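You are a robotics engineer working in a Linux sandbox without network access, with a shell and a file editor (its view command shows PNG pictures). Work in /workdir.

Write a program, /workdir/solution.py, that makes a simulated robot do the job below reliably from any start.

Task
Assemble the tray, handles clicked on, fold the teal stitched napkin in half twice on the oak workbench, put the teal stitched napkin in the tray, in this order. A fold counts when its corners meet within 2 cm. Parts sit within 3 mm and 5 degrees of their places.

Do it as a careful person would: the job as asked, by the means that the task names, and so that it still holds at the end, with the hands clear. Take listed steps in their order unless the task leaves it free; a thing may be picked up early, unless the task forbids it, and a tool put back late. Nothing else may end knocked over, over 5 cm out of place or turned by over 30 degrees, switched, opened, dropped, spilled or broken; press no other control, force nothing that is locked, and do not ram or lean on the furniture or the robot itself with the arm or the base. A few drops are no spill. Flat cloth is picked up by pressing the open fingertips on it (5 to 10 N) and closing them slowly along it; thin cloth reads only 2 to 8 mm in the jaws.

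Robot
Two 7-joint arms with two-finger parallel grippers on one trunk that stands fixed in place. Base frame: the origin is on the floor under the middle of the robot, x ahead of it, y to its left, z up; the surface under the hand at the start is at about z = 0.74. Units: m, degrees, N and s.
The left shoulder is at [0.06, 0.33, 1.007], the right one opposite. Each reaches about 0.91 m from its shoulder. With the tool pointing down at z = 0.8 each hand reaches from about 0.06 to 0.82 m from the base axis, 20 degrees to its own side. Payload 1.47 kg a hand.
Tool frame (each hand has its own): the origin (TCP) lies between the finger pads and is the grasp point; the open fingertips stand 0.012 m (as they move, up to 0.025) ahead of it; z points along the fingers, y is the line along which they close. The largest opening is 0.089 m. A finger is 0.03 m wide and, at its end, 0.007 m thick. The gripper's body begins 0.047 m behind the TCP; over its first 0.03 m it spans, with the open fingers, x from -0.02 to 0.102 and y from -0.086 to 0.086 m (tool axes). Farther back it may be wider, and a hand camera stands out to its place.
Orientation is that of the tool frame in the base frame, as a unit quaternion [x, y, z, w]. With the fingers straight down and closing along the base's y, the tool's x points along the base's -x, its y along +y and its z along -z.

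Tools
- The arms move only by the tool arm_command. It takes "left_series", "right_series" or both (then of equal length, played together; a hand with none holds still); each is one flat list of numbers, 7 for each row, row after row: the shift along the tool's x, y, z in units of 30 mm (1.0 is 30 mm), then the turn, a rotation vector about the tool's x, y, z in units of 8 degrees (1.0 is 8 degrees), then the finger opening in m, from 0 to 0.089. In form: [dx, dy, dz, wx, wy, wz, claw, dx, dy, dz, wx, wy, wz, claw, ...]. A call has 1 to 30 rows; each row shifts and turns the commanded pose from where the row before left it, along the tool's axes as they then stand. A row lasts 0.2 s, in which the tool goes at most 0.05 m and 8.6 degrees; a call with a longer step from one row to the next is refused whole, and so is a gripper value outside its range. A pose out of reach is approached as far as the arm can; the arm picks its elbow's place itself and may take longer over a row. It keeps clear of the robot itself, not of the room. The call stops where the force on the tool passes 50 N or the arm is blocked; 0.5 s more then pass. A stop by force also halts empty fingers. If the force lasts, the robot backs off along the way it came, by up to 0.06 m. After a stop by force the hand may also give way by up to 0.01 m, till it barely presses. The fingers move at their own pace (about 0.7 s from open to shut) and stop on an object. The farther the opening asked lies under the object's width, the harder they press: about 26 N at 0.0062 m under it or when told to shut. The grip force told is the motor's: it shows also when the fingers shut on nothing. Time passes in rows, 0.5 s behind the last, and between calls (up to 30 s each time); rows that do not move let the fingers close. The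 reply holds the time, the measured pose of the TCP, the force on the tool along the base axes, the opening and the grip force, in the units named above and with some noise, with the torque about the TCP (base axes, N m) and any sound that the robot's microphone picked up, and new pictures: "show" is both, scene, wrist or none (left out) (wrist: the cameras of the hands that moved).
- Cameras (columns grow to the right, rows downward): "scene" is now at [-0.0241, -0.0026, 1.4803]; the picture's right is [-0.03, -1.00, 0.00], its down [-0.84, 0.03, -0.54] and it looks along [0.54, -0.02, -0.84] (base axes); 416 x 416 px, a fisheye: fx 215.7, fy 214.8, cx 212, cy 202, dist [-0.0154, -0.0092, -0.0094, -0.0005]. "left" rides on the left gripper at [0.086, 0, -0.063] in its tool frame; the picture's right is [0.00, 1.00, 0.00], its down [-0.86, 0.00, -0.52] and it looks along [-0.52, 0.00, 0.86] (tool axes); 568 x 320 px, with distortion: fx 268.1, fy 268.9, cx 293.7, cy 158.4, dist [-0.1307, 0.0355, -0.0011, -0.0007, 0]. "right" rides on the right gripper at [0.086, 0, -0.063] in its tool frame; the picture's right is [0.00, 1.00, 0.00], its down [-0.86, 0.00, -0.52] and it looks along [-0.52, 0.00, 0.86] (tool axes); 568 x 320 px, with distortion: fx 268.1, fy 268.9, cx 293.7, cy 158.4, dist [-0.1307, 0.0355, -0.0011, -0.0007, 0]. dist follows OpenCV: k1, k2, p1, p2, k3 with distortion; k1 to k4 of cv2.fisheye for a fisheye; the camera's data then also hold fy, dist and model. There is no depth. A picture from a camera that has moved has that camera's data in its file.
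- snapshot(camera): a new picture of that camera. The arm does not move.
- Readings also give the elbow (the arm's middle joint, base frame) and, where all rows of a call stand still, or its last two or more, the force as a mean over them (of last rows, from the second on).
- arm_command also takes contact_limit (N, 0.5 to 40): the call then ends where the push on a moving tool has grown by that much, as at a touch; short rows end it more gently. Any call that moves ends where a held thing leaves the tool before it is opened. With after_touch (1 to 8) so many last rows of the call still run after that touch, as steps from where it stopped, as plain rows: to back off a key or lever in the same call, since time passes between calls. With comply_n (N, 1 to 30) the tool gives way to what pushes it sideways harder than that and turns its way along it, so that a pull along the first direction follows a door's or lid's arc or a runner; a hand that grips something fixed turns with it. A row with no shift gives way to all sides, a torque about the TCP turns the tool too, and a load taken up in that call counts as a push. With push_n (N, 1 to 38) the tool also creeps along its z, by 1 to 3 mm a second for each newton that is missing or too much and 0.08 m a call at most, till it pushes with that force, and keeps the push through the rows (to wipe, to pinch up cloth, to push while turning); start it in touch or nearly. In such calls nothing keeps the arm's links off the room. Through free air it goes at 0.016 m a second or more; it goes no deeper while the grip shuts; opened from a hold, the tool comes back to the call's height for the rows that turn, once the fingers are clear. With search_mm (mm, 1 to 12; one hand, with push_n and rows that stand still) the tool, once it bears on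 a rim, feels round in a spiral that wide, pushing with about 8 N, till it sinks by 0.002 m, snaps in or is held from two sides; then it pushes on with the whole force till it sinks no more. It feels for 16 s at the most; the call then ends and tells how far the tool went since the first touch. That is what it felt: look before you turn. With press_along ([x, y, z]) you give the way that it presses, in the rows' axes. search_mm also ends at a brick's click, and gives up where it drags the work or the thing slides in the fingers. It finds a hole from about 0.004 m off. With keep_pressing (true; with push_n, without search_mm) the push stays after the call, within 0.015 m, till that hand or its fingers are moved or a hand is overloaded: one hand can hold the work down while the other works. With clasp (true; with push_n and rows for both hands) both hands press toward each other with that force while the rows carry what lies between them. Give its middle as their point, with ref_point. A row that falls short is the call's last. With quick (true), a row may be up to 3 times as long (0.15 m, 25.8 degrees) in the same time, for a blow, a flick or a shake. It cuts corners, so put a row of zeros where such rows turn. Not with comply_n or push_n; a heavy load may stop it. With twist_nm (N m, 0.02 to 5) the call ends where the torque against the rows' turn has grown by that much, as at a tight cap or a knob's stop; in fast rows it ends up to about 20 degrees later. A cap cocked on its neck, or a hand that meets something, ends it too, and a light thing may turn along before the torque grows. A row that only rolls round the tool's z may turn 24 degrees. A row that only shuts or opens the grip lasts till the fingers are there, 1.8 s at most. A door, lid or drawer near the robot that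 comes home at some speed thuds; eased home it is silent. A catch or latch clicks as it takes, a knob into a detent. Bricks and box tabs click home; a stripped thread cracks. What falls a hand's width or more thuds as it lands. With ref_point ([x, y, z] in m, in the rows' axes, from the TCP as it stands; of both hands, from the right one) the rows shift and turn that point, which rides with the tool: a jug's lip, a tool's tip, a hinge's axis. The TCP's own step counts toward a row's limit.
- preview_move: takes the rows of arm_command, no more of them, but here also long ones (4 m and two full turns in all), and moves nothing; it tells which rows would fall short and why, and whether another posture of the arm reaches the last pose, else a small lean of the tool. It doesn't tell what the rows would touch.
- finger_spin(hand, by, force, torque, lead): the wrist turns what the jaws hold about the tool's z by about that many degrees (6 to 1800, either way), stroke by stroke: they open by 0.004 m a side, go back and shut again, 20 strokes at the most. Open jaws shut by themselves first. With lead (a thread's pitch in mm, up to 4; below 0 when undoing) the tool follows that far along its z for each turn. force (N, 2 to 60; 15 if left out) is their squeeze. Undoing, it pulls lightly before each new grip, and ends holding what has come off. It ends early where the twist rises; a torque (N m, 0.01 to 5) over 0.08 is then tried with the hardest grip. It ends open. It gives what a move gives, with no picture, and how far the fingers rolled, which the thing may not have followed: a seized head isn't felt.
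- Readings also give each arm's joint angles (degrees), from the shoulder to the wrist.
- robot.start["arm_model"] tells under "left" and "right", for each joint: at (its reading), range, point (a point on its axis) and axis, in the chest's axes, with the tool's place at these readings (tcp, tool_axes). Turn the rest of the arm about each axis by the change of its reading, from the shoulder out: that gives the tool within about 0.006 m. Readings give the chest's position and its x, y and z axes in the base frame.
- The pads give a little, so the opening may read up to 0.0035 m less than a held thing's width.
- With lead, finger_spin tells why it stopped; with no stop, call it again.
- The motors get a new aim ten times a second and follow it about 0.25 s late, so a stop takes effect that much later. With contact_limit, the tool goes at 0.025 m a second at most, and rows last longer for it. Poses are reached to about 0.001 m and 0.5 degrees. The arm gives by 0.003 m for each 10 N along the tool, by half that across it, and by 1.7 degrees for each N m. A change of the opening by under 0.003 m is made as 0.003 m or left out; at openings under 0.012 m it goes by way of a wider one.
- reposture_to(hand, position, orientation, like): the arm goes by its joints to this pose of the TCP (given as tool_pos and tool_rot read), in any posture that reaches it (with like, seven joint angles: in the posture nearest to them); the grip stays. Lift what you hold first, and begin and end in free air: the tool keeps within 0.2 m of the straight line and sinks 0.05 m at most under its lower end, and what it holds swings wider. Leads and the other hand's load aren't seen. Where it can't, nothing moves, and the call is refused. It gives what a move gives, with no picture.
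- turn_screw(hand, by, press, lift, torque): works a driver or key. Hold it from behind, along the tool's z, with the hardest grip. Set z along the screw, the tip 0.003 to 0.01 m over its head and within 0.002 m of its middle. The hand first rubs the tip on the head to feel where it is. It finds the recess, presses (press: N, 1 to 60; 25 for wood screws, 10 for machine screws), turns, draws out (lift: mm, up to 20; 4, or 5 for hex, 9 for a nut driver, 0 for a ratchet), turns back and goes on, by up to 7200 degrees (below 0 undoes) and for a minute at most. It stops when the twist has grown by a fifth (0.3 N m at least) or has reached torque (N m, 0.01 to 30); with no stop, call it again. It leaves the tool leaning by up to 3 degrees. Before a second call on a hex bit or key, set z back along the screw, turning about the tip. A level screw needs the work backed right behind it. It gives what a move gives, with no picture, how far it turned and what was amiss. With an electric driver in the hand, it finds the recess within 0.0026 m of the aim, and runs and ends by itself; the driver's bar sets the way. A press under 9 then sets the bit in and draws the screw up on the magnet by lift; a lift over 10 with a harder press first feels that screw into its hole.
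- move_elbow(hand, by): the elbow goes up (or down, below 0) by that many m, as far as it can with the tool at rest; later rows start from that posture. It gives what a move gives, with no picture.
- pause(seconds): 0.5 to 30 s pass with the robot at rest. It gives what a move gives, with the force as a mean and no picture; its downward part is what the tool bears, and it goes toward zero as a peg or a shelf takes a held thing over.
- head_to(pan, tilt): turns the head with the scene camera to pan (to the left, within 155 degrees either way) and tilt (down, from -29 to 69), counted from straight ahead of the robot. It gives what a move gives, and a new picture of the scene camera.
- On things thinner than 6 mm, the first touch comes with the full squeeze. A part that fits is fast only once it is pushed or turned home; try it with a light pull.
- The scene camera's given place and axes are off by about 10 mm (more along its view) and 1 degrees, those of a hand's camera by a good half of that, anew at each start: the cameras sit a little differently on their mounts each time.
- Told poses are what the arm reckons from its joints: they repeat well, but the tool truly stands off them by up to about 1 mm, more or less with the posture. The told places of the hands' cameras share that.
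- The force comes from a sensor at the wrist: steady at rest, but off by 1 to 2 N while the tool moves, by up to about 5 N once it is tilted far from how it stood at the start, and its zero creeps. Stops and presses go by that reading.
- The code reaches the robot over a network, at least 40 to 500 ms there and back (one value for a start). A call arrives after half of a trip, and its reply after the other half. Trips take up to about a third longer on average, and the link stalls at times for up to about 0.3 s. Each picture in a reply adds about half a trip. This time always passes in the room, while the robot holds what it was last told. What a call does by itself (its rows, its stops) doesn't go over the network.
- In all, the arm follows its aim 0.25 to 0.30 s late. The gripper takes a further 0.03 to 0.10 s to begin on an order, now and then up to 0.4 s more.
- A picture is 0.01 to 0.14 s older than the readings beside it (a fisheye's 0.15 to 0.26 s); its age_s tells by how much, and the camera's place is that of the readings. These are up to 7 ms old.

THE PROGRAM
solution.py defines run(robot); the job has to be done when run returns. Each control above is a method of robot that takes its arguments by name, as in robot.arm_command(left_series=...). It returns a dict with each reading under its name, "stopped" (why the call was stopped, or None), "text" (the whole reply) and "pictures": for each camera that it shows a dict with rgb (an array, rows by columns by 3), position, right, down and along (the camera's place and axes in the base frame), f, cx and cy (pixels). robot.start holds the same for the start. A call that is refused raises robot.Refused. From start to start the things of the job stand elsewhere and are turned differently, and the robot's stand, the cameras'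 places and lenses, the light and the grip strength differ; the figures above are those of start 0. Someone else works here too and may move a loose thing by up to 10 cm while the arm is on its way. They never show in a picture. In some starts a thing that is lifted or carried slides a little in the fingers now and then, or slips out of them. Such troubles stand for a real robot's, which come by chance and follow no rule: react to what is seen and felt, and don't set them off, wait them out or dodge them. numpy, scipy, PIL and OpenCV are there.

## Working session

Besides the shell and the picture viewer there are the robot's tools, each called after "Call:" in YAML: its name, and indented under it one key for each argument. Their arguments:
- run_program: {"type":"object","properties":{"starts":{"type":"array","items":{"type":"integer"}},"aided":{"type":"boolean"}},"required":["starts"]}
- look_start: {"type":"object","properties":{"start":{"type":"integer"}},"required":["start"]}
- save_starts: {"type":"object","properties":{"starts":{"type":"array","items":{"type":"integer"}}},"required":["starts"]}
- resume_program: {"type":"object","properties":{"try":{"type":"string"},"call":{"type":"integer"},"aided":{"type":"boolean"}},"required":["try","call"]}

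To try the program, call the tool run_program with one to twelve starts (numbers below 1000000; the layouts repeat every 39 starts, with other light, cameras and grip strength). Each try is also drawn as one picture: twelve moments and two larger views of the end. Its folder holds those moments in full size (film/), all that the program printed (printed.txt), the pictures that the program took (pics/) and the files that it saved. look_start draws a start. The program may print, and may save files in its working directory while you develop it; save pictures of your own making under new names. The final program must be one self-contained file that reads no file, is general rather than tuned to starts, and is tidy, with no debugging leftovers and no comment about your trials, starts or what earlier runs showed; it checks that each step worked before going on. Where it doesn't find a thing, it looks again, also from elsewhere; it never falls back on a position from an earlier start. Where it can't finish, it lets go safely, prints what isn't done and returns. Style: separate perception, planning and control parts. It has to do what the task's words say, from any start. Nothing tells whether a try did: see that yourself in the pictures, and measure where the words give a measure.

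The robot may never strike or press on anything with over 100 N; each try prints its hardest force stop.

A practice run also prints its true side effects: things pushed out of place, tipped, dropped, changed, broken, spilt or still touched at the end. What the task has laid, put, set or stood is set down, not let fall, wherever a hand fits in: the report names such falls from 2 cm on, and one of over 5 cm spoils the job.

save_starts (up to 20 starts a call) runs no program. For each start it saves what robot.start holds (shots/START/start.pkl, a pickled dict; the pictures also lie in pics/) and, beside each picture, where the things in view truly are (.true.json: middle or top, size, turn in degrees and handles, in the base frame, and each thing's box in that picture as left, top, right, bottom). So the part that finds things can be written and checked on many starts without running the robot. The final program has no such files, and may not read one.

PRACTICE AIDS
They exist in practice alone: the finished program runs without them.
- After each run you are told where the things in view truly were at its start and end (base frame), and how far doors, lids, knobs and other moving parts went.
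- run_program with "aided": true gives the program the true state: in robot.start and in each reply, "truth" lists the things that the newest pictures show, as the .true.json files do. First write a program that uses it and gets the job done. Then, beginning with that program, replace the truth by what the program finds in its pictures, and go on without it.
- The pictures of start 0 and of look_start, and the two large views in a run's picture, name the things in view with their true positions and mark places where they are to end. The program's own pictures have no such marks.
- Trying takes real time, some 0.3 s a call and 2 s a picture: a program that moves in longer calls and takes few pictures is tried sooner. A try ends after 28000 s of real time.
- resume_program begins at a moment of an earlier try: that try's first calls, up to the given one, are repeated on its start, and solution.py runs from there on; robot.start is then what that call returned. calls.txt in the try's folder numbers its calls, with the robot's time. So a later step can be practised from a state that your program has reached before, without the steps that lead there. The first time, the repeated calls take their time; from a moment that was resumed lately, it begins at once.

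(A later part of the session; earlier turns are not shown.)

```bash
cd /workdir && cat src/50_control.py
```

```text
# ======================================================================================
# Control
# ======================================================================================
SAG = 0.02  # how far a held part may slide down in the fingers unnoticed


class Link:
    """The robot's controls, and what it last told."""

    def __init__(self, robot):
        self.robot, self.readings, self.arms, self.heard = robot, dict(robot.start), [], ""

    def call(self, control, **arguments):
        try:
            reply = getattr(self.robot, control)(**arguments)
        except self.robot.Refused as refusal:
            raise Mishap(f"{control} was refused: {refusal}") from None
        self.readings.update(reply)
        self.heard = reply.get("heard", "")
        for arm in self.arms:
            arm.follow_load(reply["stopped"] or "")
        return reply

    def play(self, rows_of, **options):
        """Run each hand's rows, all together. Tells whether they ended at a touch."""
        count = len(next(iter(rows_of.values())))
        for first in range(0, count, 30):
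            series = {f"{arm.hand}_series": np.ravel(rows[first:first + 30]).tolist() for arm, rows in rows_of.items()}
            reply = self.call("arm_command", **series, **options)
            stopped = reply["stopped"] or ""
            if "as much as was asked" in stopped:
                return True
            if stopped:
                raise Mishap(stopped)
        return False

    def move(self, goals_of, step=0.045, rest=0, tries=1, **options):
        """Take each hand through its goals, in step with the other; tells whether that ended at a touch."""
        paths = {arm: [arm.pose] for arm in goals_of}
        for goals in zip(*goals_of.values()):
            count = max(len(arm.reach.between(paths[arm][-1], goal, step)) for arm, goal in zip(paths, goals))
            for arm, goal in zip(paths, goals):
                paths[arm] += arm.reach.between(paths[arm][-1], goal, step, count)
        touched = self.play({arm: arm.rows(path) + arm.still(rest) for arm, path in paths.items()}, **options)
        if touched or "push_n" in options or all(arm.is_at(path[-1]) for arm, path in paths.items()):
            return touched
        if not tries:
            raise FellShort("the arm fell short of a pose")
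        return self.move({arm: path[-1:] for arm, path in paths.items()}, step, rest, tries - 1, **options)


class FellShort(Mishap):
    pass


class Arm:
    """One arm with its gripper and its camera."""

    def __init__(self, link, hand):
        self.link, self.hand = link, hand
        self.reach, self.lens = Reach(link.readings, hand), Lens()
        self.opening = min(WIDE_OPEN, self.width)
        self.load = self.grasp = None
        link.arms.append(self)

    def read(self, name):
        return self.link.readings[f"{self.hand}_{name}"]

    @property
    def pose(self):
        return Pose(self.read("tool_pos"), Rotation.from_quat(self.read("tool_rot")).as_matrix())

    @property
    def force(self):
        return np.array(self.read("force"))

    @property
    def width(self):
        return self.read("grip_width")

    @property
    def is_wound_up(self):
        return abs(self.read("joint angles")[2]) > 60

    def is_at(self, goal):
        return length(goal.p - self.pose.p) < 0.012 and length(rotation_vector(goal.R @ self.pose.R.T)) < 0.06

    def boxes(self):
        return finger_boxes(self.pose, self.width) + body_boxes(self.pose)

    def outline(self, sag=0.0):
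        """Points on the gripper and on the part that it holds, were that to slide down by `sag`, in the tool frame."""
        points = gripper_outline(round(max(self.opening, self.width), 3))
        if not self.load:
            return points
        held = self.grasp.tool.inv()(self.load.outline)
        return np.r_[points, held, held - sag * self.pose.R[2]]

    def take_load(self, part, grasp):
        self.load, self.grasp, part.held = part, grasp, True

    def give_up_load(self):
        part, self.load = self.load, None
        part.held = any(arm.load is part for arm in self.link.arms)

    def follow_load(self, stopped):
        """Keep the held part's pose up to date, and notice when it is gone."""
        if self.load:
            part = self.load
            part.pose = self.pose @ self.grasp.tool.inv()
            if "left the tool" in stopped or self.width < self.grasp.width / 2:
                self.give_up_load()
                if not part.held:
                    part.pose = part.pose.raised(BENCH_LEVEL + 0.015 - part.middle[2])
                raise Mishap(f"a {part.kind} slipped out of the fingers")

    def rows(self, path):
        changes = [a.inv() @ b for a, b in zip(path, path[1:])]
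        return [[*(change.p / 0.03), *(np.degrees(rotation_vector(change.R)) / 8.0), self.opening] for change in changes]

    def still(self, count):
        return [[0.0] * 6 + [self.opening]] * count

    def move(self, *goals, **options):
        return self.link.move({self: goals}, **options)

    def line_up(self, goal):
        """Go to the goal and take out what is left of the error across the bench."""
        for _ in range(3):
            self.move(goal, step=0.012, rest=2)
            if np.abs(goal.p - self.pose.p)[:2].max() < 0.55 * MM:
                break

    def feel_towards(self, goal, force, step=3 * MM):
        """Go slowly towards the goal; tells whether the tool touched something on the way."""
        return self.move(goal, step=step, contact_limit=force)

    def press_down(self, force, *goals, rest=4, step=0.5 * MM):
        """Push straight down with the force, while sliding through the goals if there are any."""
        self.move(*goals, step=step, rest=rest, push_n=force, press_along=(self.pose.R.T @ -Z).tolist())

    def grip(self, opening):
        self.opening = float(np.clip(opening, 0.0, WIDE_OPEN))
        self.link.play({self: self.still(1)})

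    def reposture(self, goal):
        """Go to the pose with the elbow up and the wrist in the middle of its range."""
        like = np.clip(self.reach.angles(goal), *self.reach.limits.T)
        self.link.call("reposture_to", hand=self.hand, position=goal.p.tolist(),
                       orientation=Rotation.from_matrix(goal.R).as_quat().tolist(), like=like.tolist())

    def look(self):
        picture = self.link.call("snapshot", camera=self.hand)["pictures"][self.hand]
        return View(picture, self.lens, self.width)


class Workplace:
    """Both arms and the head at the bench, with what is known to stand on it."""

    def __init__(self, robot):
        self.link = Link(robot)
        self.left, self.right = Arm(self.link, "left"), Arm(self.link, "right")
        self.head_lens, self.kit = Lens(), None

    def other(self, arm):
        return self.right if arm is self.left else self.left

    def solids(self, without=None):
        return self.kit.solids(without) if self.kit else []

    def parking(self, arm):
        return Pose([0.48, 0.52 * np.sign(arm.reach.shoulder[1]), BENCH_LEVEL + 0.24], tool_axes(0))

    def park(self, arm):
        self.travel(arm, self.parking(arm))

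    def travel(self, arm, goal, rest=0):
        """Go to the goal clear of everything."""
        solids = self.solids(arm.load) + self.other(arm).boxes()
        if not arm.load and arm.is_wound_up:
            self.unwind(arm)
        try:
            arm.move(*plan_route(arm.reach, arm.pose, goal, arm.outline(SAG), solids), rest=rest)
        except FellShort:
            if arm.load:
                raise
            self.unwind(arm)
            arm.move(*plan_route(arm.reach, arm.pose, goal, arm.outline(), solids), rest=rest)

    def unwind(self, arm):
        """Rise into free air and bring the elbow back up."""
        high = Pose(at_level(arm.pose.p, max(arm.pose.p[2], BENCH_LEVEL + 0.2)), arm.pose.R)
        try:
            arm.move(high)
        except FellShort:
            pass
        outward = at_level(arm.pose.p - arm.reach.shoulder, 0.0)
        above = arm.reach.shoulder + unit(outward) * np.clip(length(outward), 0.4, 0.6)
        try:
            arm.reposture(Pose(at_level(above, high.p[2]), tool_axes(heading(outward))))
        except Mishap:
            arm.reposture(self.parking(arm))

    def look_at(self, arm, target, distance, facing=None, slant=0.0, aside=0.0):
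        facing = heading(target - arm.reach.shoulder) if facing is None else facing
        arm.opening = arm.opening if arm.load else WIDE_OPEN
        pose = plan_view(arm.reach, arm.outline(SAG), self.solids(arm.load), target, distance, facing, slant, aside)
        self.travel(arm, pose, rest=2)
        return arm.look()

    def look_twice(self, arm, target, distance, facing=None, slant=0.0):
        """Two views of the target, from its left and its right."""
        return [self.look_at(arm, target, distance, facing, slant, way * 0.27 * distance) for way in (-1, 1)]

    def overview(self, pan=0.0, tilt=55.0):
        self.link.call("head_to", pan=pan, tilt=tilt)
        self.link.call("pause", seconds=0.5)
        return View(self.link.call("snapshot", camera="scene")["pictures"]["scene"], self.head_lens)
```

```bash
cd /workdir && sed -n 1,280p src/60_tray.py
```

```text
# ======================================================================================
# The job: keeping track of the kit
# ======================================================================================
class Scout:
    """Finds the kit and its parts with the right hand's camera, and finds them again when they have moved."""

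    def __init__(self, place):
        self.place, self.arm = place, place.right
        self.bench = None

    @property
    def kit(self):
        return self.place.kit

    def find_kit(self, attempt):
        self.place.park(self.arm)
        view = self.place.overview(pan=(-5, -25, 15)[attempt % 3])
        pose = spot_kit(view, np.array([0.68, -0.05, 0.0]), 0.3, np.arange(-180.0, 180.0, 4.0))
        if pose is None:
            raise Mishap("the tray kit is not in sight")
        self.place.kit, self.bench = Kit(pose), free_bench(view, BENCH_LEVEL)
        middle, ahead = pose(Z * Kit.FLOOR), heading(pose.p - self.arm.reach.shoulder)
        views = [self.place.look_at(self.arm, middle, distance, ahead + turned, slant)
                 for distance, turned, slant in ((0.29, -100, -20), (0.2, -20, -10), (0.24, 70, 0))]
        pose, share = calibrate(views, self.kit, (30, 30, 0.25, 5))
        if share < 0.5:
            raise Mishap("the tray's base was not made out")
        self.place.kit = Kit(pose)

    def calibrate_left(self, attempt):
        left = self.place.left
        self.place.park(self.arm)
        middle, ahead = self.kit.pose(Z * Kit.FLOOR), heading(self.kit.pose.p - left.reach.shoulder)
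        views = [self.place.look_at(left, middle, distance, ahead + turned + 10 * attempt, slant)
                 for distance, turned, slant in ((0.3, 35, 5), (0.2, -25, -10))]
        self.place.park(left)
        pose, share = calibrate(views, self.kit, (0.3, 0.3, 0.1, 0.1))
        if share < 0.5 or length(pose.p - self.kit.pose.p) > 4 * MM:
            self.find_kit(attempt)
            raise Mishap("the left hand did not make out the tray's base")

    def track_tray(self, views, radius=7 * MM, by_walls=True):
        """Update the tray's place from these views; tells whether they show it about where it was."""
        pose, share = fit_tray(views, self.kit, [side for side in self.kit.sides if side.fitted and by_walls], radius)
        if share > 0.6:
            self.kit.move_to(pose)
        return share > 0.6

    def locate_tray(self):
        """Find the tray again; walls that no longer show in their places count as loose."""
        for attempt in range(3):
            views = self.place.look_twice(self.arm, self.kit.pose(Z * Kit.FLOOR), 0.26)
            if self.track_tray(views, 0.02) or self.track_tray(views, 0.02, by_walls=False):
                break
            self.place.park(self.arm)
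            view = self.place.overview(pan=(-5, -25, 15)[attempt])
            pose = spot_kit(view, self.kit.pose.p, 0.2, self.kit.pose.yaw + np.arange(-60.0, 61.0, 2.0))
            if pose:
                self.kit.move_to(pose)
                self.bench = free_bench(view, BENCH_LEVEL)
        else:
            raise Mishap("the tray is not in sight")
        for side in self.kit.sides:
            if side.fitted and not shows_side(views, side, self.kit):
                side.fitted = False
                raise Mishap(f"a {side.kind} has left its place")

    def is_in_tray(self, part):
        return np.abs(self.kit.pose.inv()(part.middle)[:2]).max() < 0.1

    def locate(self, part):
        measure, search = ((self.measure_handle, self.search_for_handle) if part.kind == "handle"
                           else (self.measure_side, self.search_for_side))
        if not measure(part):
            believed = self.kit.pose
            self.locate_tray()
            if length(self.kit.pose.p - believed.p) < 5 * MM or not measure(part):
                search(part)

    def measure_side(self, side):
        """Look along the top of a side that stands; tells whether it was found."""
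        if side.pose.tilt > 25 or side.pose.p[2] > self.kit.level + 0.035:
            return False
        top = side.pose(Z * 0.034)
        outward = heading(top - self.arm.reach.shoulder)
        facing = min((side.pose.yaw, side.pose.yaw + 180), key=lambda f: abs(wrap(f - outward)))
        views = self.place.look_twice(self.arm, top, 0.21, facing, -5)
        if self.is_in_tray(side) and not self.track_tray(views):
            return False
        pose, share = fit_standing_side(views, side, self.kit)
        is_found = share > 0.6 and all(length(pose.p - other.pose.p) > 8 * MM for other in self.kit.sides if other is not side)
        if is_found:
            side.pose = pose
        return is_found

    def search_for_side(self, side):
        """Look where the side was last, then where it may have got to."""
        lost_at = at_level(side.middle, self.kit.level)
        places = [lost_at, self.kit.pose([0.0, -0.2, 0.0]), self.kit.pose([0.0, 0.0, 0.0]), lost_at - 0.2 * X,
                  self.kit.pose([-0.2, -0.2, 0.0]), self.kit.pose([0.0, -0.45, 0.0])]
        for target in places:
            for distance in (0.36, 0.27):
                views = self.place.look_twice(self.arm, target, distance, slant=6)
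                views.append(self.place.look_at(self.arm, target, distance, slant=-22))
                pose, score = find_side(views, side, self.kit)
                if score < 0.3 or length(pose.p - self.kit.pose([0.0, -0.15, 0.0])) > 0.45:
                    break
                target = pose(side.centre)
            else:
                if score > 0.5:
                    side.pose = pose
                    if pose.tilt < 10:
                        self.measure_side(side)
                    return
        raise Mishap(f"a {side.kind} is not in sight")

    def measure_handle(self, handle, near=None):
        """Look closely at a handle from two or more sides; tells whether it was found."""
        near = handle.middle if near is None else near
        others = [other.pose for other in self.kit.handles if other is not handle]
        for _ in range(3):
            views = self.place.look_twice(self.arm, near, 0.19)
            if self.is_in_tray(handle):
                self.track_tray(views)
            pose = find_handle(views, near, self.kit, others, handle)
            if pose is None:
                views.append(self.place.look_at(self.arm, near, 0.19, slant=-25))
                pose = find_handle(views, near, self.kit, others, handle)
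            if pose is None:
                break
            handle.pose = self.kit.settled(handle, pose)
            if length(handle.middle - near) < 0.017:
                return True
            near = handle.middle
        return False

    def search_for_handle(self, handle):
        lost_at, others = handle.middle, [other for other in self.kit.handles if other is not handle]
        for shift in ((0, 0), (-0.15, 0.1), (-0.15, -0.2), (0.1, 0.15), (0.1, -0.2)):
            view = self.place.look_at(self.arm, at_level(lost_at + [*shift, 0.0], self.kit.level), 0.36)
            for point in spot_handles(view, self.kit.level + 8 * MM):
                if all(length((point - other.middle)[:2]) > 0.04 for other in others) and self.measure_handle(handle, point):
                    return
        raise Mishap("a handle is not in sight")

    def find_handles(self):
        """Look over the board and round it until both handles are known."""
        for target, distance, turned in (((0, -0.2), 0.36, 0), ((-0.08, -0.36), 0.3, 25), ((0.08, -0.3), 0.3, -25),
                                         ((0, 0), 0.36, 0), ((-0.2, -0.15), 0.36, 0), ((0, -0.55), 0.36, 0)):
            if len(self.kit.handles) == 2:
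                return
            view = self.place.look_at(self.arm, self.kit.pose([*target, 0.0]), distance, self.kit.pose.yaw + turned)
            for point in spot_handles(view, self.kit.level + 8 * MM):
                if len(self.kit.handles) < 2 and all(length((point - h.middle)[:2]) > 0.045 for h in self.kit.handles):
                    handle = Part("handle", Pose(point - Z * 17 * MM))
                    self.kit.handles.append(handle)
                    if not self.measure_handle(handle, point):
                        self.kit.handles.remove(handle)


# ======================================================================================
# The job: the tray
# ======================================================================================
class TrayBuilder:
    """Fits the four sides and the two handles; the right hand does the fitting."""

    ATTEMPTS = 12
    # Where a part rests on the tray just beside its place: along it, inwards and up (mm).
    PERCH = {"plain side": (0, 20, 4), "notched side": (8, 20, 34), "handle": (28, 4, 18)}
    # Where it is tried, one after the other: along it and across it (mm).
    CROSS = [(0, 0), (-1, 0), (1, 0), (0, -1), (0, 1), (-2, 0), (2, 0), (0, -2), (0, 2)]
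    TRIALS = {"plain side": np.zeros((2, 2)), "notched side": 1.5 * np.array(CROSS), "handle": 1.2 * np.array(CROSS[:5])}

    def __init__(self, place, scout):
        self.place, self.scout, self.arm, self.helper = place, scout, place.right, place.left

    @property
    def kit(self):
        return self.place.kit

    # ---- the steps --------------------------------------------------------------------
    def survey(self):
        for arm in (self.helper, self.arm):
            arm.reposture(self.place.parking(arm))
        self.retry(self.scout.find_kit)
        self.retry(self.scout.calibrate_left)
        self.scout.find_handles()

    def fit_sides(self):
        def check_and_fit(_):
            for side in self.kit.sides:
                side.fitted = False
            self.fit_loose_sides()

        self.retry(check_and_fit)

    def fit_handles(self):
        def fit_handle_on_walls(_):
            self.fit_loose_sides()
            self.fit(handle)

        for seat in Kit.SEATS:
            self.scout.find_handles()
            loose = [handle for handle in self.kit.handles if not handle.fitted]
            if not loose:
                raise Failed("a handle was not found")
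            handle = min(loose, key=lambda h: h.pose.tilt)
            handle.place = seat
            self.retry(fit_handle_on_walls)

    def inspect(self):
        """Make sure that the walls still stand, with brass on both seats."""
        self.scout.locate_tray()
        view = self.place.look_at(self.arm, self.kit.pose(Z * Kit.FLOOR), 0.28)
        spots = spot_handles(view, self.kit.level + Kit.WALL_TOP + 5 * MM)
        if not all(side.fitted for side in self.kit.sides):
            raise Failed("a side is not in its place")
        if not all(any(length((spot - self.kit.pose(seat.p))[:2]) < 0.02 for spot in spots) for seat in Kit.SEATS):
            raise Failed("a handle is not in its place")

    def retry(self, step):
        """Try a step until it works, setting down what is held after each mishap."""
        for attempt in range(self.ATTEMPTS):
            try:
                self.come_clear()
                return step(attempt)
            except Mishap as mishap:
                print(f"Mishap: {mishap}.")
                reason = mishap
        raise Failed(reason)

    def come_clear(self):
        """Empty both hands and bring the left one out of the way."""
        if self.helper.load and self.arm.load:
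            self.release(self.helper)
        for arm in (self.helper, self.arm):
            if arm.load:
                self.put_aside(arm)
            if arm is self.helper and length(arm.pose.p - self.place.parking(arm).p) > 0.05:
                arm.move(arm.pose.shifted(-0.05 * arm.pose.R[:, 2]))
                self.place.park(arm)

    def fit_loose_sides(self):
        for side in self.kit.sides:
            if not side.fitted:
                for handle in self.kit.handles:
                    if not handle.fitted:
                        self.clear_away(handle, side)
                self.fit(side)

    def clear_away(self, handle, side):
        """Take a handle off the base, unless it is hard to get at and not yet in the side's way."""
        def is_on_base():
            return np.abs(self.kit.pose.inv()(handle.pose(handle.outline))[:, :2]).max(1).min() < 0.105

        for _ in range(4):
            if not is_on_base():
                return
            if (keeps_clear(handle.pose(handle.outline), side.boxes(self.kit.pose @ side.place), 0.012)
                    and not plan_loose_grasp(self.arm.reach, handle, self.place.solids(handle))):
                return
            self.scout.locate(handle)
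            if is_on_base():
                self.stand_up(handle)
        raise Mishap("a handle stays on the tray's base")

    def fit(self, part):
        for attempt in range(6):
            self.scout.locate(part)
            if part.clicked or part.kind != "handle" and self.is_home(part):
                self.accept(part)
                return
            if part.kind == "plain side" and self.take_out_notched_side():
                continue
            plan = plan_fitting(self.arm.reach, part, self.kit.pose @ part.place, self.place.solids(part))
            if not plan:
                self.stand_up(part)
            elif self.is_nearly_at(part, plan[1]) and attempt < 3:
```

```bash
cd /workdir && sed -n 280,530p src/60_tray.py; cat src/90_run.py
```

```text
            elif self.is_nearly_at(part, plan[1]) and attempt < 3:
                self.reseat(part, *plan)
            else:
                self.insert(part, *plan)
        raise Mishap(f"a {part.kind} did not stay in its place")

    def accept(self, part):
        """Note that the part is in its place; until a notched side locks it, a plain one may be off along its groove."""
        home = self.kit.pose @ part.place
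        slip = home.inv()(part.pose.p)[0] if part.kind == "plain side" else 0.0
        part.pose, part.fitted = home @ Pose(slip * X), True
        if part.kind == "notched side":
            for wall in self.kit.sides[:2]:
                wall.pose = self.kit.pose @ wall.place

    def take_out_notched_side(self):
        """Take away a notched side that is in the way of the plain ones; tells whether there was one."""
        for side in self.kit.sides[:1:-1]:
            if self.scout.is_in_tray(side):
                side.fitted = False
                self.scout.locate(side)
            if self.scout.is_in_tray(side):
                plan = plan_fitting(self.arm.reach, side, side.pose.upright(), self.place.solids(side))
                if plan:
                    self.take(self.arm, side, plan[0])
                    self.unwedge(side)
                    self.put_aside(self.arm, side.pose.upright().R)
                else:
                    self.stand_up(side)
                return True
        return False

    def is_home(self, side):
        off = (self.kit.pose @ side.place).inv() @ side.pose
        play = (2.6, 3.5, 2) if side.kind == "plain side" else (2.4, 2.4, 2)
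        return np.all(np.abs(off.p) / MM < play) and off.tilt < 1.5 and abs(off.R[1, 0]) < 0.07

    @staticmethod
    def is_nearly_at(part, goal):
        """Whether a plain side has its foot in its groove, or a handle rests on its seat."""
        off = goal.inv() @ part.pose
        play = {"plain side": (45, 2.5, 2.5), "notched side": (0, 0, 0), "handle": (2.4, 2.4, 3)}[part.kind]
        return np.all(np.abs(off.p) / MM < play) and abs(off.yaw) < 4

    # ---- handling ---------------------------------------------------------------------
    def take(self, arm, part, grasp):
        tool = part.pose @ grasp.tool
        arm.opening = grasp.opening
        above = tool.shifted(-0.035 * tool.R[:, 2] if part.pose.tilt > 10 else Z * 0.035)
        self.place.travel(arm, above, rest=1)
        if arm.feel_towards(tool, 6, 5 * MM) and length(arm.pose.p - tool.p) > 4 * MM:
            arm.move(above)
            raise Mishap(f"the fingers met something on the way to a {part.kind}")
        arm.grip(0.0)
        if abs(arm.width - grasp.width) > 3.5 * MM:
            arm.grip(grasp.opening)
            arm.move(above)
            raise Mishap(f"the fingers missed a {part.kind}")
        off = tool.inv() @ arm.pose
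        grasp.tool = grasp.tool.nudged(np.r_[off.p * [1, 0, 1], rotation_vector(off.R) * Y])
        arm.take_load(part, grasp)

    def carry(self, arm, pose):
        self.place.travel(arm, pose @ arm.grasp.tool, rest=2)

    def set_down(self, arm, pose):
        """Lower the held part on to what is under the pose and leave it there."""
        self.carry(arm, pose.raised(SAG + 5 * MM))
        arm.feel_towards((pose @ arm.grasp.tool).raised(-8 * MM), 3, 2 * MM)
        self.release(arm)

    def release(self, arm):
        arm.give_up_load()
        arm.grip(arm.grasp.opening)
        arm.move(arm.pose.raised(0.055))

    def put_aside(self, arm, axes=None):
        """Set the held part down on the free bench, turned as it is or as the axes tell."""
        part = arm.load
        laid = Pose(R=part.pose.R if axes is None else axes)
        laid = laid.shifted(-at_level(laid(part.centre), (laid @ arm.grasp.tool)(arm.outline())[:, 2].min()))
        self.set_down(arm, laid.shifted(plan_spot(self.scout.bench, self.kit, part, [(arm.reach, laid @ arm.grasp.tool)])))

    def stand_up(self, part):
        """Stand a part that lies on the free bench, or at least bring it to where that is easier."""
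        plan = plan_loose_grasp(self.arm.reach, part, self.place.solids(part)) if part.misses < 2 else None
        part.misses = part.misses + 1 if plan else 0
        if plan is None:
            self.drag(part)
            return
        grasp, passable = plan
        self.take(self.arm, part, grasp)
        part.misses = 0
        if not passable:
            self.put_aside(self.arm, turn(Z, 180 - heading(part.pose.R[:, 2])) @ part.pose.R)
            return
        held, second = plan_handover(part, grasp)
        needs = [(self.arm.reach, held @ grasp.tool), (self.helper.reach, held @ second.tool)]
        self.carry(self.arm, held.shifted(plan_spot(self.scout.bench, self.kit, part, needs)))
        self.hand_over(part, second)
        self.put_aside(self.helper, turn(Z, held.yaw))
        self.place.park(self.helper)

    def drag(self, part):
        """Draw a part into the open under the shut fingertips."""
        tool, shift = plan_drag(self.arm.reach, part, self.kit)
        self.arm.grip(0.0)
        self.place.travel(self.arm, tool.raised(0.025))
        if not self.arm.feel_towards(tool.raised(-6 * MM), 3):
            raise Mishap(f"the fingers missed a {part.kind}")
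        self.arm.press_down(4, self.arm.pose.shifted(shift), rest=0, step=3 * MM)
        self.arm.move(self.arm.pose.raised(0.04))
        part.pose = part.pose.shifted(shift)

    def hand_over(self, part, grasp):
        """Pass the part from the right hand to the left."""
        tool = part.pose @ grasp.tool
        ready = tool.shifted(-0.06 * tool.R[:, 2])
        self.helper.opening = grasp.opening
        self.place.travel(self.helper, ready.shifted([0.0, 0.04, 0.0]))
        self.helper.move(ready, rest=2)
        if part.kind == "handle":
            views = [self.helper.look(), self.arm.look()]
            pose, share, _ = fit_handle([BrassPatch(view, part.middle, self.arm.boxes()) for view in views], part.pose)
            if share > 0.7:
                self.arm.grasp.tool, tool = pose.inv() @ self.arm.pose, pose @ grasp.tool
        self.helper.move(tool.shifted(-0.04 * tool.R[:, 2]))
        self.helper.feel_towards(tool, 6, 5 * MM)
        self.helper.grip(0.0)
        if abs(self.helper.width - grasp.width) > 3 * MM:
            self.helper.grip(grasp.opening)
            raise Mishap(f"the left hand missed a {part.kind}")
        self.helper.take_load(part, grasp)
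        self.arm.give_up_load()
        self.arm.grip(self.arm.grasp.opening)
        self.arm.move(self.arm.pose.shifted(-0.05 * self.arm.pose.R[:, 2]), self.arm.pose.shifted([0.0, -0.16, 0.08]))

    # ---- fitting ----------------------------------------------------------------------
    def insert(self, part, grasp, goal):
        """Take the part and lower it into its place; where it catches, lift it and try just beside."""
        goal, (along, inwards, up) = self.kit.pose.inv() @ goal, np.array(self.PERCH[part.kind]) * MM
        inward, hover, is_notched = -unit(at_level(goal.p, 0.0)), up + 6 * MM, part.kind == "notched side"
        self.take(self.arm, part, grasp)
        if is_notched:
            self.unwedge(part)
        self.sight(goal.shifted(0.02 * inward + Z * (hover + SAG)))
        lengthwise = max((goal.R[:, 0], -goal.R[:, 0]), key=lambda way: way @ self.kit.pose.inv()(self.arm.reach.shoulder))
        perch, home = self.kit.pose @ goal.shifted(along * lengthwise + inwards * inward + up * Z), self.kit.pose @ goal
        entry = plan_entry(self.kit, home) if is_notched else home
        self.sound(perch)
        for shift in self.TRIALS[part.kind] * MM:
            self.arm.line_up(entry @ Pose([*shift, hover]) @ grasp.tool)
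            gap = self.thread(part, home) if is_notched else self.lower(part, home)
            if gap < (4 if part.kind == "handle" else 10) * MM:
                if part.kind == "handle":
                    self.click(part)
                self.release(self.arm)
                return
            self.arm.move(self.arm.pose.raised(hover - gap), step=0.012)
            if is_notched and min(abs(gap - 0.017), abs(gap - 0.034)) > 2.5 * MM:
                self.sound(perch)
        raise Mishap(f"a {part.kind} did not go home")

    def reseat(self, part, grasp, goal):
        """Set a part right without lifting it out."""
        self.take(self.arm, part, grasp)
        if part.kind == "handle":
            self.click(part)
        else:
            self.arm.feel_towards((goal @ grasp.tool).raised(MM), 4, 2 * MM)
            self.arm.press_down(3)
        self.release(self.arm)

    def unwedge(self, side):
        """Level a held notched side that hangs askew in the slots, as it would draw the plain sides out with it."""
        if self.scout.is_in_tray(side) and 1.5 < side.pose.tilt < 10:
            level = side.pose.upright().raised(Kit.WALL_AT * abs(side.pose.R[2, 0]))
            self.arm.move(level @ self.arm.grasp.tool, step=2 * MM)

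    def sight(self, pose):
        """Hold the part at this pose of the tray's frame, and measure the tray from there."""
        for _ in range(2):
            self.carry(self.arm, self.kit.pose @ pose)
            if self.scout.track_tray([self.arm.look()]):
                return
            self.scout.locate_tray()
        self.carry(self.arm, self.kit.pose @ pose)

    def sound(self, perch):
        """Touch the held part down on the perch, to level it and to learn how low it hangs in the fingers."""
        arm, tool = self.arm, perch @ self.arm.grasp.tool
        arm.move(tool.raised(SAG + 6 * MM), rest=1)
        if not arm.feel_towards(tool.raised(-6 * MM), 3):
            raise Mishap("the tray was not felt under the held part")
        arm.grasp.tool = arm.grasp.tool.raised(arm.pose.p[2] - tool.p[2])
        arm.move(arm.pose.raised(7 * MM), step=0.012)

    def gap(self, home):
        """How far the held part is above its place."""
        return (self.arm.pose @ self.arm.grasp.tool.inv()).p[2] - home.p[2]

    def thread(self, side, home):
        """Lower a notched side through the slots, too gently for it to turn in the fingers, and on into its groove."""
        while self.gap(home) > 0.012:
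            if self.arm.feel_towards(self.arm.pose.raised(0.01 - self.gap(home)), 2.5, 0.8 * MM):
                caught_at = self.gap(home)
                self.arm.press_down(3)
                if self.gap(home) > max(caught_at - 1.5 * MM, 0.012):
                    if caught_at > 0.025 or not self.slide_in(home.R[:, 1], (2, -4, 6, -4)):
                        return self.gap(home)
        return self.lower(side, home)

    def lower(self, part, home):
        """Lower the held part as far as it goes; gives how far it stays above its place."""
        along, across, _ = home.R.T
        for _ in range(5):
            self.arm.feel_towards(self.arm.pose.raised(-self.gap(home) - 3 * MM), 5)
            caught_at = self.gap(home)
            self.arm.press_down(8 if caught_at < 9 * MM else 5)
            if not (4 if part.kind == "handle" else 2) * MM < self.gap(home) < 0.025:
                break
            if self.gap(home) < caught_at - 2 * MM:
                continue
            way = along if caught_at > 0.014 else across
            if not self.slide_in(way if way @ (home.p - part.pose.p) > 0 else -way):
                break
        return self.gap(home)

    def slide_in(self, way, strokes=(2, -4, 6, -8, 4)):
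        """Slide the held part to and fro (mm) under a light push; tells whether it sank."""
        level = self.arm.pose.p[2]
        for stroke in strokes:
            self.arm.press_down(3, self.arm.pose.shifted(way * stroke * MM), rest=2)
            if self.arm.pose.p[2] < level - 1.5 * MM:
                return True
        return False

    def click(self, handle):
        """Press ever harder until the handle snaps on, or slides in the fingers."""
        level = self.arm.pose.p[2]
        for force in (17, 21, 25, 29, 34):
            self.arm.press_down(force, rest=3)
            handle.clicked = "snap" in self.place.link.heard
            if handle.clicked or self.arm.pose.p[2] < level - 6 * MM:
                return


# ======================================================================================
# The job as a whole
# ======================================================================================
def run(robot):
    place = Workplace(robot)
    scout = Scout(place)
    tray, napkin = TrayBuilder(place, scout), NapkinFolder(place, scout)
    steps = [("looking over the bench", tray.survey), ("fitting the tray's sides", tray.fit_sides),
             ("clicking the handles on", tray.fit_handles), ("folding the napkin twice", napkin.fold),
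             ("putting the napkin in the tray", napkin.put_in_tray), ("checking the tray", tray.inspect)]
    try:
        while steps:
            steps[0][1]()
            steps.pop(0)
        print("Done: the tray is assembled and the folded napkin lies in it.")
    except (Failed, Mishap) as reason:
        print(f"Stopped: {reason}. Not done: {', '.join(name for name, _ in steps)}.")
    for wind_down in (napkin.let_go, tray.come_clear, lambda: place.park(place.right)):
        try:
            wind_down()
        except Mishap as mishap:
            print(f"While letting go: {mishap}.")
```

```bash
cd /workdir && cat src/70_napkin.py src/45_cloth_plan.py
```

```text
# ======================================================================================
# The job: the napkin
# ======================================================================================
class NapkinFolder:
    """Draws the napkin near, folds it with both hands, again with the left one, and lays it in the tray."""

    ATTEMPTS = 20
    FINE = 0.025  # the finger opening for pinching one layer
    BIAS = {"left": -0.5 * MM, "right": -2 * MM}
    # For pinching the end of two layers, in turn: the opening, the way in from the end, and the length the hem takes up.
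    END_PINCHES = [(0.052, 0.034, 4.5 * MM), (0.04, 0.03, 9 * MM), (0.06, 0.038, 9 * MM)]
    # Jaws that stop between these widths are propped apart by a crumple, and the lower layer is loose.
    PROPPED, REOPEN = (5.3 * MM, 7.3 * MM), 0.018
    STROKE = 5
    STROKES = [(0.0, 0.027), (-0.04, 0.032), (0.04, 0.032)]

    def __init__(self, place, scout):
        self.place, self.scout, self.link = place, scout, place.link
        self.left, self.right = place.left, place.right
        self.layout = self.side = self.last_seen = None
        self.strokes, self.pinches, self.end_pinches = [], {}, itertools.cycle(self.END_PINCHES)

    @property
    def kit(self):
        return self.place.kit

    # ---- the steps --------------------------------------------------------------------
    def fold(self):
        self.retry(self.next_fold)

    def put_in_tray(self):
        self.retry(self.next_carry)

    def retry(self, step):
        """Repeat a step until it tells that all is done, letting go after each mishap."""
        reason = "the napkin would not lie as it should"
        for _ in range(self.ATTEMPTS):
            try:
                if step():
                    return
            except Mishap as mishap:
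                print(f"Mishap: {mishap}.")
                reason = mishap
                self.let_go()
        raise Failed(reason)

    def next_fold(self):
        """Look at the napkin and do what is due; tells whether it is folded twice."""
        self.place.park(self.right)
        if not self.layout:
            y = Layout.lane(self.kit)
            view = self.place.look_at(self.left, np.array([0.32, y, BENCH_LEVEL]), 0.32, 0)
            self.layout = Layout(self.kit, bench_front(view, y))
        outline = self.find()
        self.side = self.side or np.sqrt(outline.area)
        if outline.covers([self.side, self.side], 0.02):
            off = self.layout.open.inv() @ outline.frame
            if length(off.p) > 0.012 or abs(off.yaw) > 5:
                self.draw(outline, self.layout.open)
            else:
                self.fold_first(outline)
        elif outline.covers([self.side / 2, self.side], 0.025):
            self.fold_second(outline)
        elif self.is_quartered(outline):
            if not self.strokes:
                return True
            self.stroke(outline, *self.strokes.pop(0))
        else:
            raise Failed("the napkin lies crumpled")
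        return False

    def next_carry(self):
        """Take the folded napkin to the tray, unless it lies there; tells whether it does."""
        self.place.park(self.left)
        self.scout.locate_tray()
        view = self.place.look_at(self.right, self.kit.pose(Z * Kit.FLOOR), 0.26)
        outline = find_outline(view, self.kit, self.kit.level + Kit.FLOOR + 3 * MM)
        if outline and np.abs(self.kit.pose.inv()(outline.frame.p)[:2]).max() < 0.1:
            if not self.is_quartered(outline) or np.abs(self.kit.pose.inv()(outline.edge)[:, :2]).max() > Kit.WALL_AT + 5 * MM:
                raise Failed("the napkin does not lie flat in the tray")
            return True
        self.place.park(self.right)
        square = self.find()
        if not self.is_quartered(square):
            raise Failed("the napkin has come unfolded")
        self.carry(square)
        return False

    # ---- looking ----------------------------------------------------------------------
    def find(self):
        """The napkin's whole outline, seen from straight above."""
        y = Layout.lane(self.kit)
        places = [[self.kit.pose.p[0], y + 0.05], [0.45, y], [0.42, 0.0], [0.72, y + 0.1], [0.45, y + 0.2], [0.4, -0.15]]
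        for target in ([] if self.last_seen is None else [self.last_seen]) + places:
            distance = 0.3 if target is self.last_seen else 0.4
            for _ in range(3):
                outline = find_outline(self.place.look_at(self.left, at_level(target, CLOTH_LEVEL), distance, 0), self.kit)
                if outline is None:
                    break
                is_centred = length(outline.frame.p[:2] - target[:2]) < 0.04
                target = outline.frame.p
                if outline.is_whole and is_centred:
                    self.last_seen = target
                    return outline
                distance = 0.3 if outline.is_whole else 0.4
        raise Mishap("the napkin is not in sight")

    def is_quartered(self, outline):
        return outline.covers([self.side / 2, self.side / 2], 0.035)

    @staticmethod
    def is_left_behind(view, end):
        """Whether cloth still lies where the near half of a lifted end lay."""
        return cloth_share(view, end(np.mgrid[-0.045:-0.015:7j, 0.0:0.05:11j, 0:0:1j].reshape(3, -1).T)) > 0.15

    def outline_in(self, view):
        outline = find_outline(view, self.kit)
        if outline is None:
            raise Mishap("the napkin is not where it was")
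        return outline

    # ---- working the cloth --------------------------------------------------------------
    def draw(self, outline, goal):
        """Press the open fingers on the napkin's near edge and slide it to the goal."""
        arm, hold = self.left, tool_on(X * (0.022 - outline.size[0] / 2), 0, WIDE_OPEN)
        self.hover(arm, outline.frame @ hold, WIDE_OPEN)
        arm.move((outline.frame @ hold).raised(3 * MM))
        arm.press_down(4)
        end = goal @ hold
        arm.move(Pose(at_level(end.p, arm.pose.p[2]), end.R), step=0.012, push_n=4)
        self.rise([arm], 0.05)
        self.last_seen = goal.p

    def fold_first(self, outline):
        frame, reach = outline.frame, outline.size[1] / 2 - 0.018
        tools = {}
        for arm, y in ((self.left, reach), (self.right, -reach)):
            guess = outline.centred(frame @ Pose(Y * y))
            self.hover(arm, tool_on(guess.p, frame.yaw + 90, self.FINE), self.FINE)
            middle = self.outline_in(arm.look()).centred(guess)
            if length(middle.p - guess.p) > 5 * MM:
                raise Mishap("the napkin is not where it was")
            tools[arm] = tool_on(middle(X * self.BIAS[arm.hand]), frame.yaw + 90, self.FINE)
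        self.pinch(tools, 8)
        if min(arm.width for arm in tools) < 0.8 * MM:
            raise Mishap("a hand got no hold of the napkin")
        self.drape(tools, frame, self.layout.first_crease, self.FINE)

    def fold_second(self, outline):
        arm, line, (opening, flap, slack) = self.left, outline.centre_line(), next(self.end_pinches)
        half = outline.extent(line)
        self.hover(arm, tool_on(line(X * (half - flap)), line.yaw - 90, opening), opening)
        end = self.outline_in(arm.look()).extent(line)
        if abs(end - half) > 6 * MM:
            raise Mishap("the napkin is not where it was")
        start = line @ Pose(X * (end - flap))
        self.pinch({arm: tool_on(start.p, line.yaw - 90, opening)}, 10)
        for _ in range(3):
            if self.PROPPED[0] < arm.width < self.PROPPED[1]:
                self.work_fingers([arm], [*np.arange(0.012, self.REOPEN, 4 * MM), *np.arange(self.REOPEN, 0.011, -3 * MM), 0.0, 0.0, 0.0], push_n=10)
        hold = start.inv() @ arm.pose

        def goal(rest):
            """Where the pinch belongs when so much of the strip lies ahead of it."""
            return start @ Pose([2 * (half - rest) + slack, 2 * MM, 0.0])

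        def follow(frames):
            arm.move(*[frame @ hold for frame in frames], step=0.012, rest=2)

        rising = plan_turnover(start, goal(2 * half - flap - opening / 2), [0.1, 0.2, 0.35, 0.5, 0.65])
        follow(rising)
        view = arm.look()
        if self.is_left_behind(view, line @ Pose(X * end)):
            follow([*rising[::-1], start.raised(3 * MM)])
            self.unpinch(drift=-0.5)
            raise Mishap("a layer of the napkin stayed behind")
        over = goal(end - flap + self.outline_in(view).extent(line.reversed()))
        follow(plan_turnover(start, over, [0.8, 0.9, 1.0]))
        self.unclasp(0.03)
        arm.move((over @ hold).shifted(0.06 * Z - 0.01 * line.R[:, 0]), step=0.008)
        self.last_seen, self.strokes = line(-X * half / 2), list(self.STROKES)

    def stroke(self, outline, aside, inset):
        """Pin the quartered napkin near its crease with one fingertip, and sweep the other out over its loose ends."""
        arm, opening = self.left, 0.012
        tool = tool_on(outline.frame([aside, outline.size[1] / 2 - inset, 4 * MM]), outline.frame.yaw, opening)
        self.hover(arm, tool, opening)
        arm.move(tool.raised(4 * MM))
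        self.spread([arm], WIDE_OPEN, 0.5, 6 * MM)

    def carry(self, square):
        plans = {arm: plan_carry(arm.reach, square, self.kit) for arm in (self.left, self.right)}
        arm = max(plans, key=lambda arm: min(arm.reach.spare(pose) for pose in plans[arm]))
        take, over, give = plans[arm]
        self.place.park(self.place.other(arm))
        self.hover(arm, take, WIDE_OPEN)
        if not square.is_shown_by(arm.look()):
            raise Mishap("the napkin is not where it was")
        self.pinch({arm: take}, 6, 4 * MM)
        if arm.width < 2 * MM:
            raise Mishap("the hand got no hold of the napkin")
        give, believed = give.raised(arm.pose.p[2] - take.p[2]), self.kit.pose
        arm.move(Pose(at_level(arm.pose.p, over.p[2]), arm.pose.R), over, step=0.02, rest=3)
        self.scout.track_tray([arm.look()])
        give = self.kit.pose @ believed.inv() @ give
        arm.move(give.raised(0.06), step=0.012)
        if arm.feel_towards(give.raised(5 * MM), 5, 5 * MM) and arm.pose.p[2] > give.p[2] + 0.015:
            arm.move(over, step=0.012)
            raise Mishap("the hand met something on the way into the tray")
        self.unpinch()
        self.rise([arm], 0.06)

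    def hover(self, arm, tool, opening):
        arm.opening = opening
        for _ in range(2):
            self.place.travel(arm, tool.raised(0.04), rest=2)
            if not arm.is_wound_up:
                break

    def rise(self, arms, height):
        self.link.move({arm: [arm.pose.raised(height)] for arm in arms})

    def work_fingers(self, arms, openings, **options):
        self.link.play({arm: [[0.0] * 6 + [float(opening)] for opening in openings] for arm in arms}, **options)
        for arm in arms:
            arm.opening = float(openings[-1])

    def pinch(self, tools, push, pace=3 * MM):
        opening = next(iter(tools)).opening
        self.link.move({arm: [tool.raised(0.02), tool.raised(4 * MM)] for arm, tool in tools.items()})
        self.work_fingers(tools, [opening] * 5, push_n=push)
        self.work_fingers(tools, [*np.arange(opening - pace, 0.011, -pace), 0.0, 0.0, 0.0], push_n=push)
        self.pinches = {arm: (arm.pose, opening) for arm in tools}

    def spread(self, arms, wide, drift, pace):
        """Press the fingertips down, open them, and lift them; the tool drifts along its y by a share of the opening."""
        openings = np.linspace(0.012, wide, int((wide - 0.012) / pace) + 2)
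        self.work_fingers(arms, [next(iter(arms)).opening] * 5, push_n=self.STROKE)
        shift = drift * (openings[1] - openings[0]) / 0.03
        rows = [[0.0, shift, 0.0, 0.0, 0.0, 0.0, opening] for opening in openings[1:]] + [[0.0] * 6 + [wide]]
        self.link.play({arm: rows for arm in arms}, push_n=self.STROKE)
        for arm in arms:
            arm.opening = wide
        self.rise(arms, 0.03)

    def unpinch(self, drift=0.0):
        """Undo the pinches on what lies under them: the opening fingertips smooth the cloth out again."""
        pinches, self.pinches = self.pinches, {}
        self.spread(pinches, min(max(opening for _, opening in pinches.values()) + 0.015, WIDE_OPEN), drift, 4 * MM)

    def unclasp(self, opening):
        """Let the pinched cloth go just above where it is to lie."""
        pinches, self.pinches = self.pinches, {}
        self.work_fingers(pinches, [opening] * 4)

    def drape(self, arms, fold_line, crease, opening):
        """Lift the pinched fold line, trail the cloth down with its crease at the given place, and let go."""
        holds = {arm: fold_line.inv() @ arm.pose for arm in arms}
        holds = {arm: hold.shifted(Y * np.sign(hold.p[1]) * 1.5 * MM) for arm, hold in holds.items()}

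        def follow(frames, **options):
            self.link.move({arm: [frame @ hold for frame in frames] for arm, hold in holds.items()}, **options)

        over, down, away = plan_drape(fold_line, crease, self.side / 2 + 4 * MM - 0.4 * opening)
        self.last_seen = crease(-X * self.side / 4)
        follow(over, step=0.02, rest=3)
        follow(down, step=0.015, rest=1)
        self.unclasp(0.025)
        follow(away, step=0.01)

    def let_go(self):
        """Bring what the fingers hold back to where they took it, smooth it out there, and lift the hands."""
        if self.pinches:
            self.link.move({arm: [Pose(at_level(pose.p, max(arm.pose.p[2], pose.p[2])), pose.R), pose.raised(2 * MM)]
                            for arm, (pose, _) in self.pinches.items()}, step=0.012)
            self.unpinch()
        low = [arm for arm in (self.left, self.right) if arm.pose.p[2] < BENCH_LEVEL + 0.05]
        if low:
            self.rise(low, 0.04)


# ======================================================================================
# Planning: the napkin
#
# The first fold is made by pinching the fold line and lifting it, so that the halves hang side
# by side, and trailing them down. For the second, one end is pinched and turned over on to the
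# other; the hem that the pinch leaves is then stroked out.
# ======================================================================================
class Layout:
    """Where the napkin is folded: beside the board, near the bench's front edge."""

    def __init__(self, kit, front):
        y = self.lane(kit)
        self.open = Pose([front + 0.2, y, CLOTH_LEVEL])
        self.first_crease = Pose([front + 0.185, y, CLOTH_LEVEL])

    @staticmethod
    def lane(kit):
        return Box(kit.pose, *Kit.BOARD).high[1] + 0.138


def tool_on(point, facing, opening):
    """The upright tool with its fingertips at the point."""
    return Pose(point + Z * fingertip_depth(opening), tool_axes(facing))


def plan_drape(fold_line, crease, drop, lean=10.0, trail=0.03):
    """Frames that the fold line goes through: up and over, down to the crease's place, and away when let go.

    The cloth hangs `drop` below the fingers, and it is laid along the crease frame's x.
    """
    def at(x, height, leaning=0.0):
        return crease @ Pose([x, 0.0, height], turn(Y, leaning))

    back, high = -drop - trail - 0.02, drop + 0.02
    start, swing = at(back, high), wrap(crease.yaw - fold_line.yaw)
    over = [Pose(at_level(fold_line.p + t * (start.p - fold_line.p), start.p[2]), turn(Z, fold_line.yaw + t * swing))
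            for t in np.linspace(0.0, 1.0, 5)]
    down = [at(back + 0.005, drop + 0.004), at(back + 0.035, drop - 0.012), at(back + 0.035 + 0.6 * drop, 0.45 * drop, lean / 2),
            at(0.01 - trail, 0.025, lean), at(-0.008, 0.016, lean), at(0.0, 0.008, lean)]
    return over, down, [at(0.04, 0.008, lean), at(0.045, 0.06)]


def plan_turnover(start, end, stages, lean=20.0):
    """Frames on the arch over which a pinched end goes; the stages run from 0 to 1."""
    height = 0.45 * length(end.p - start.p)
    return [Pose(start.p + (end.p - start.p) * (1 - np.cos(t * np.pi)) / 2 + Z * (height * np.sin(t * np.pi) + 0.01 * t),
                 start.R @ turn(Y, -lean * t)) for t in stages]


def plan_carry(reach, square, kit):
    """The tool's poses for taking the folded napkin up, over the tray, and for setting it down on the tray's floor.

    The pinch gathers it into a ridge along its second crease, which is stiff enough to carry both ends.
    """
    take = tool_on(square.frame([-8 * MM, -4 * MM, 2.5 * MM]), square.frame.yaw, WIDE_OPEN)
    floor = kit.pose.raised(Kit.FLOOR + 1.5 * MM)
    gives = [floor @ Pose(R=turn(Z, 90 * k)) @ square.frame.inv() @ take for k in range(4)]
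    give = min(gives, key=lambda give: abs(reach.roll(give))
               + 60 * (not keeps_clear(give(gripper_outline(WIDE_OPEN)), kit.uprights(), 4 * MM)))
    return take, give.raised(0.145), give
```

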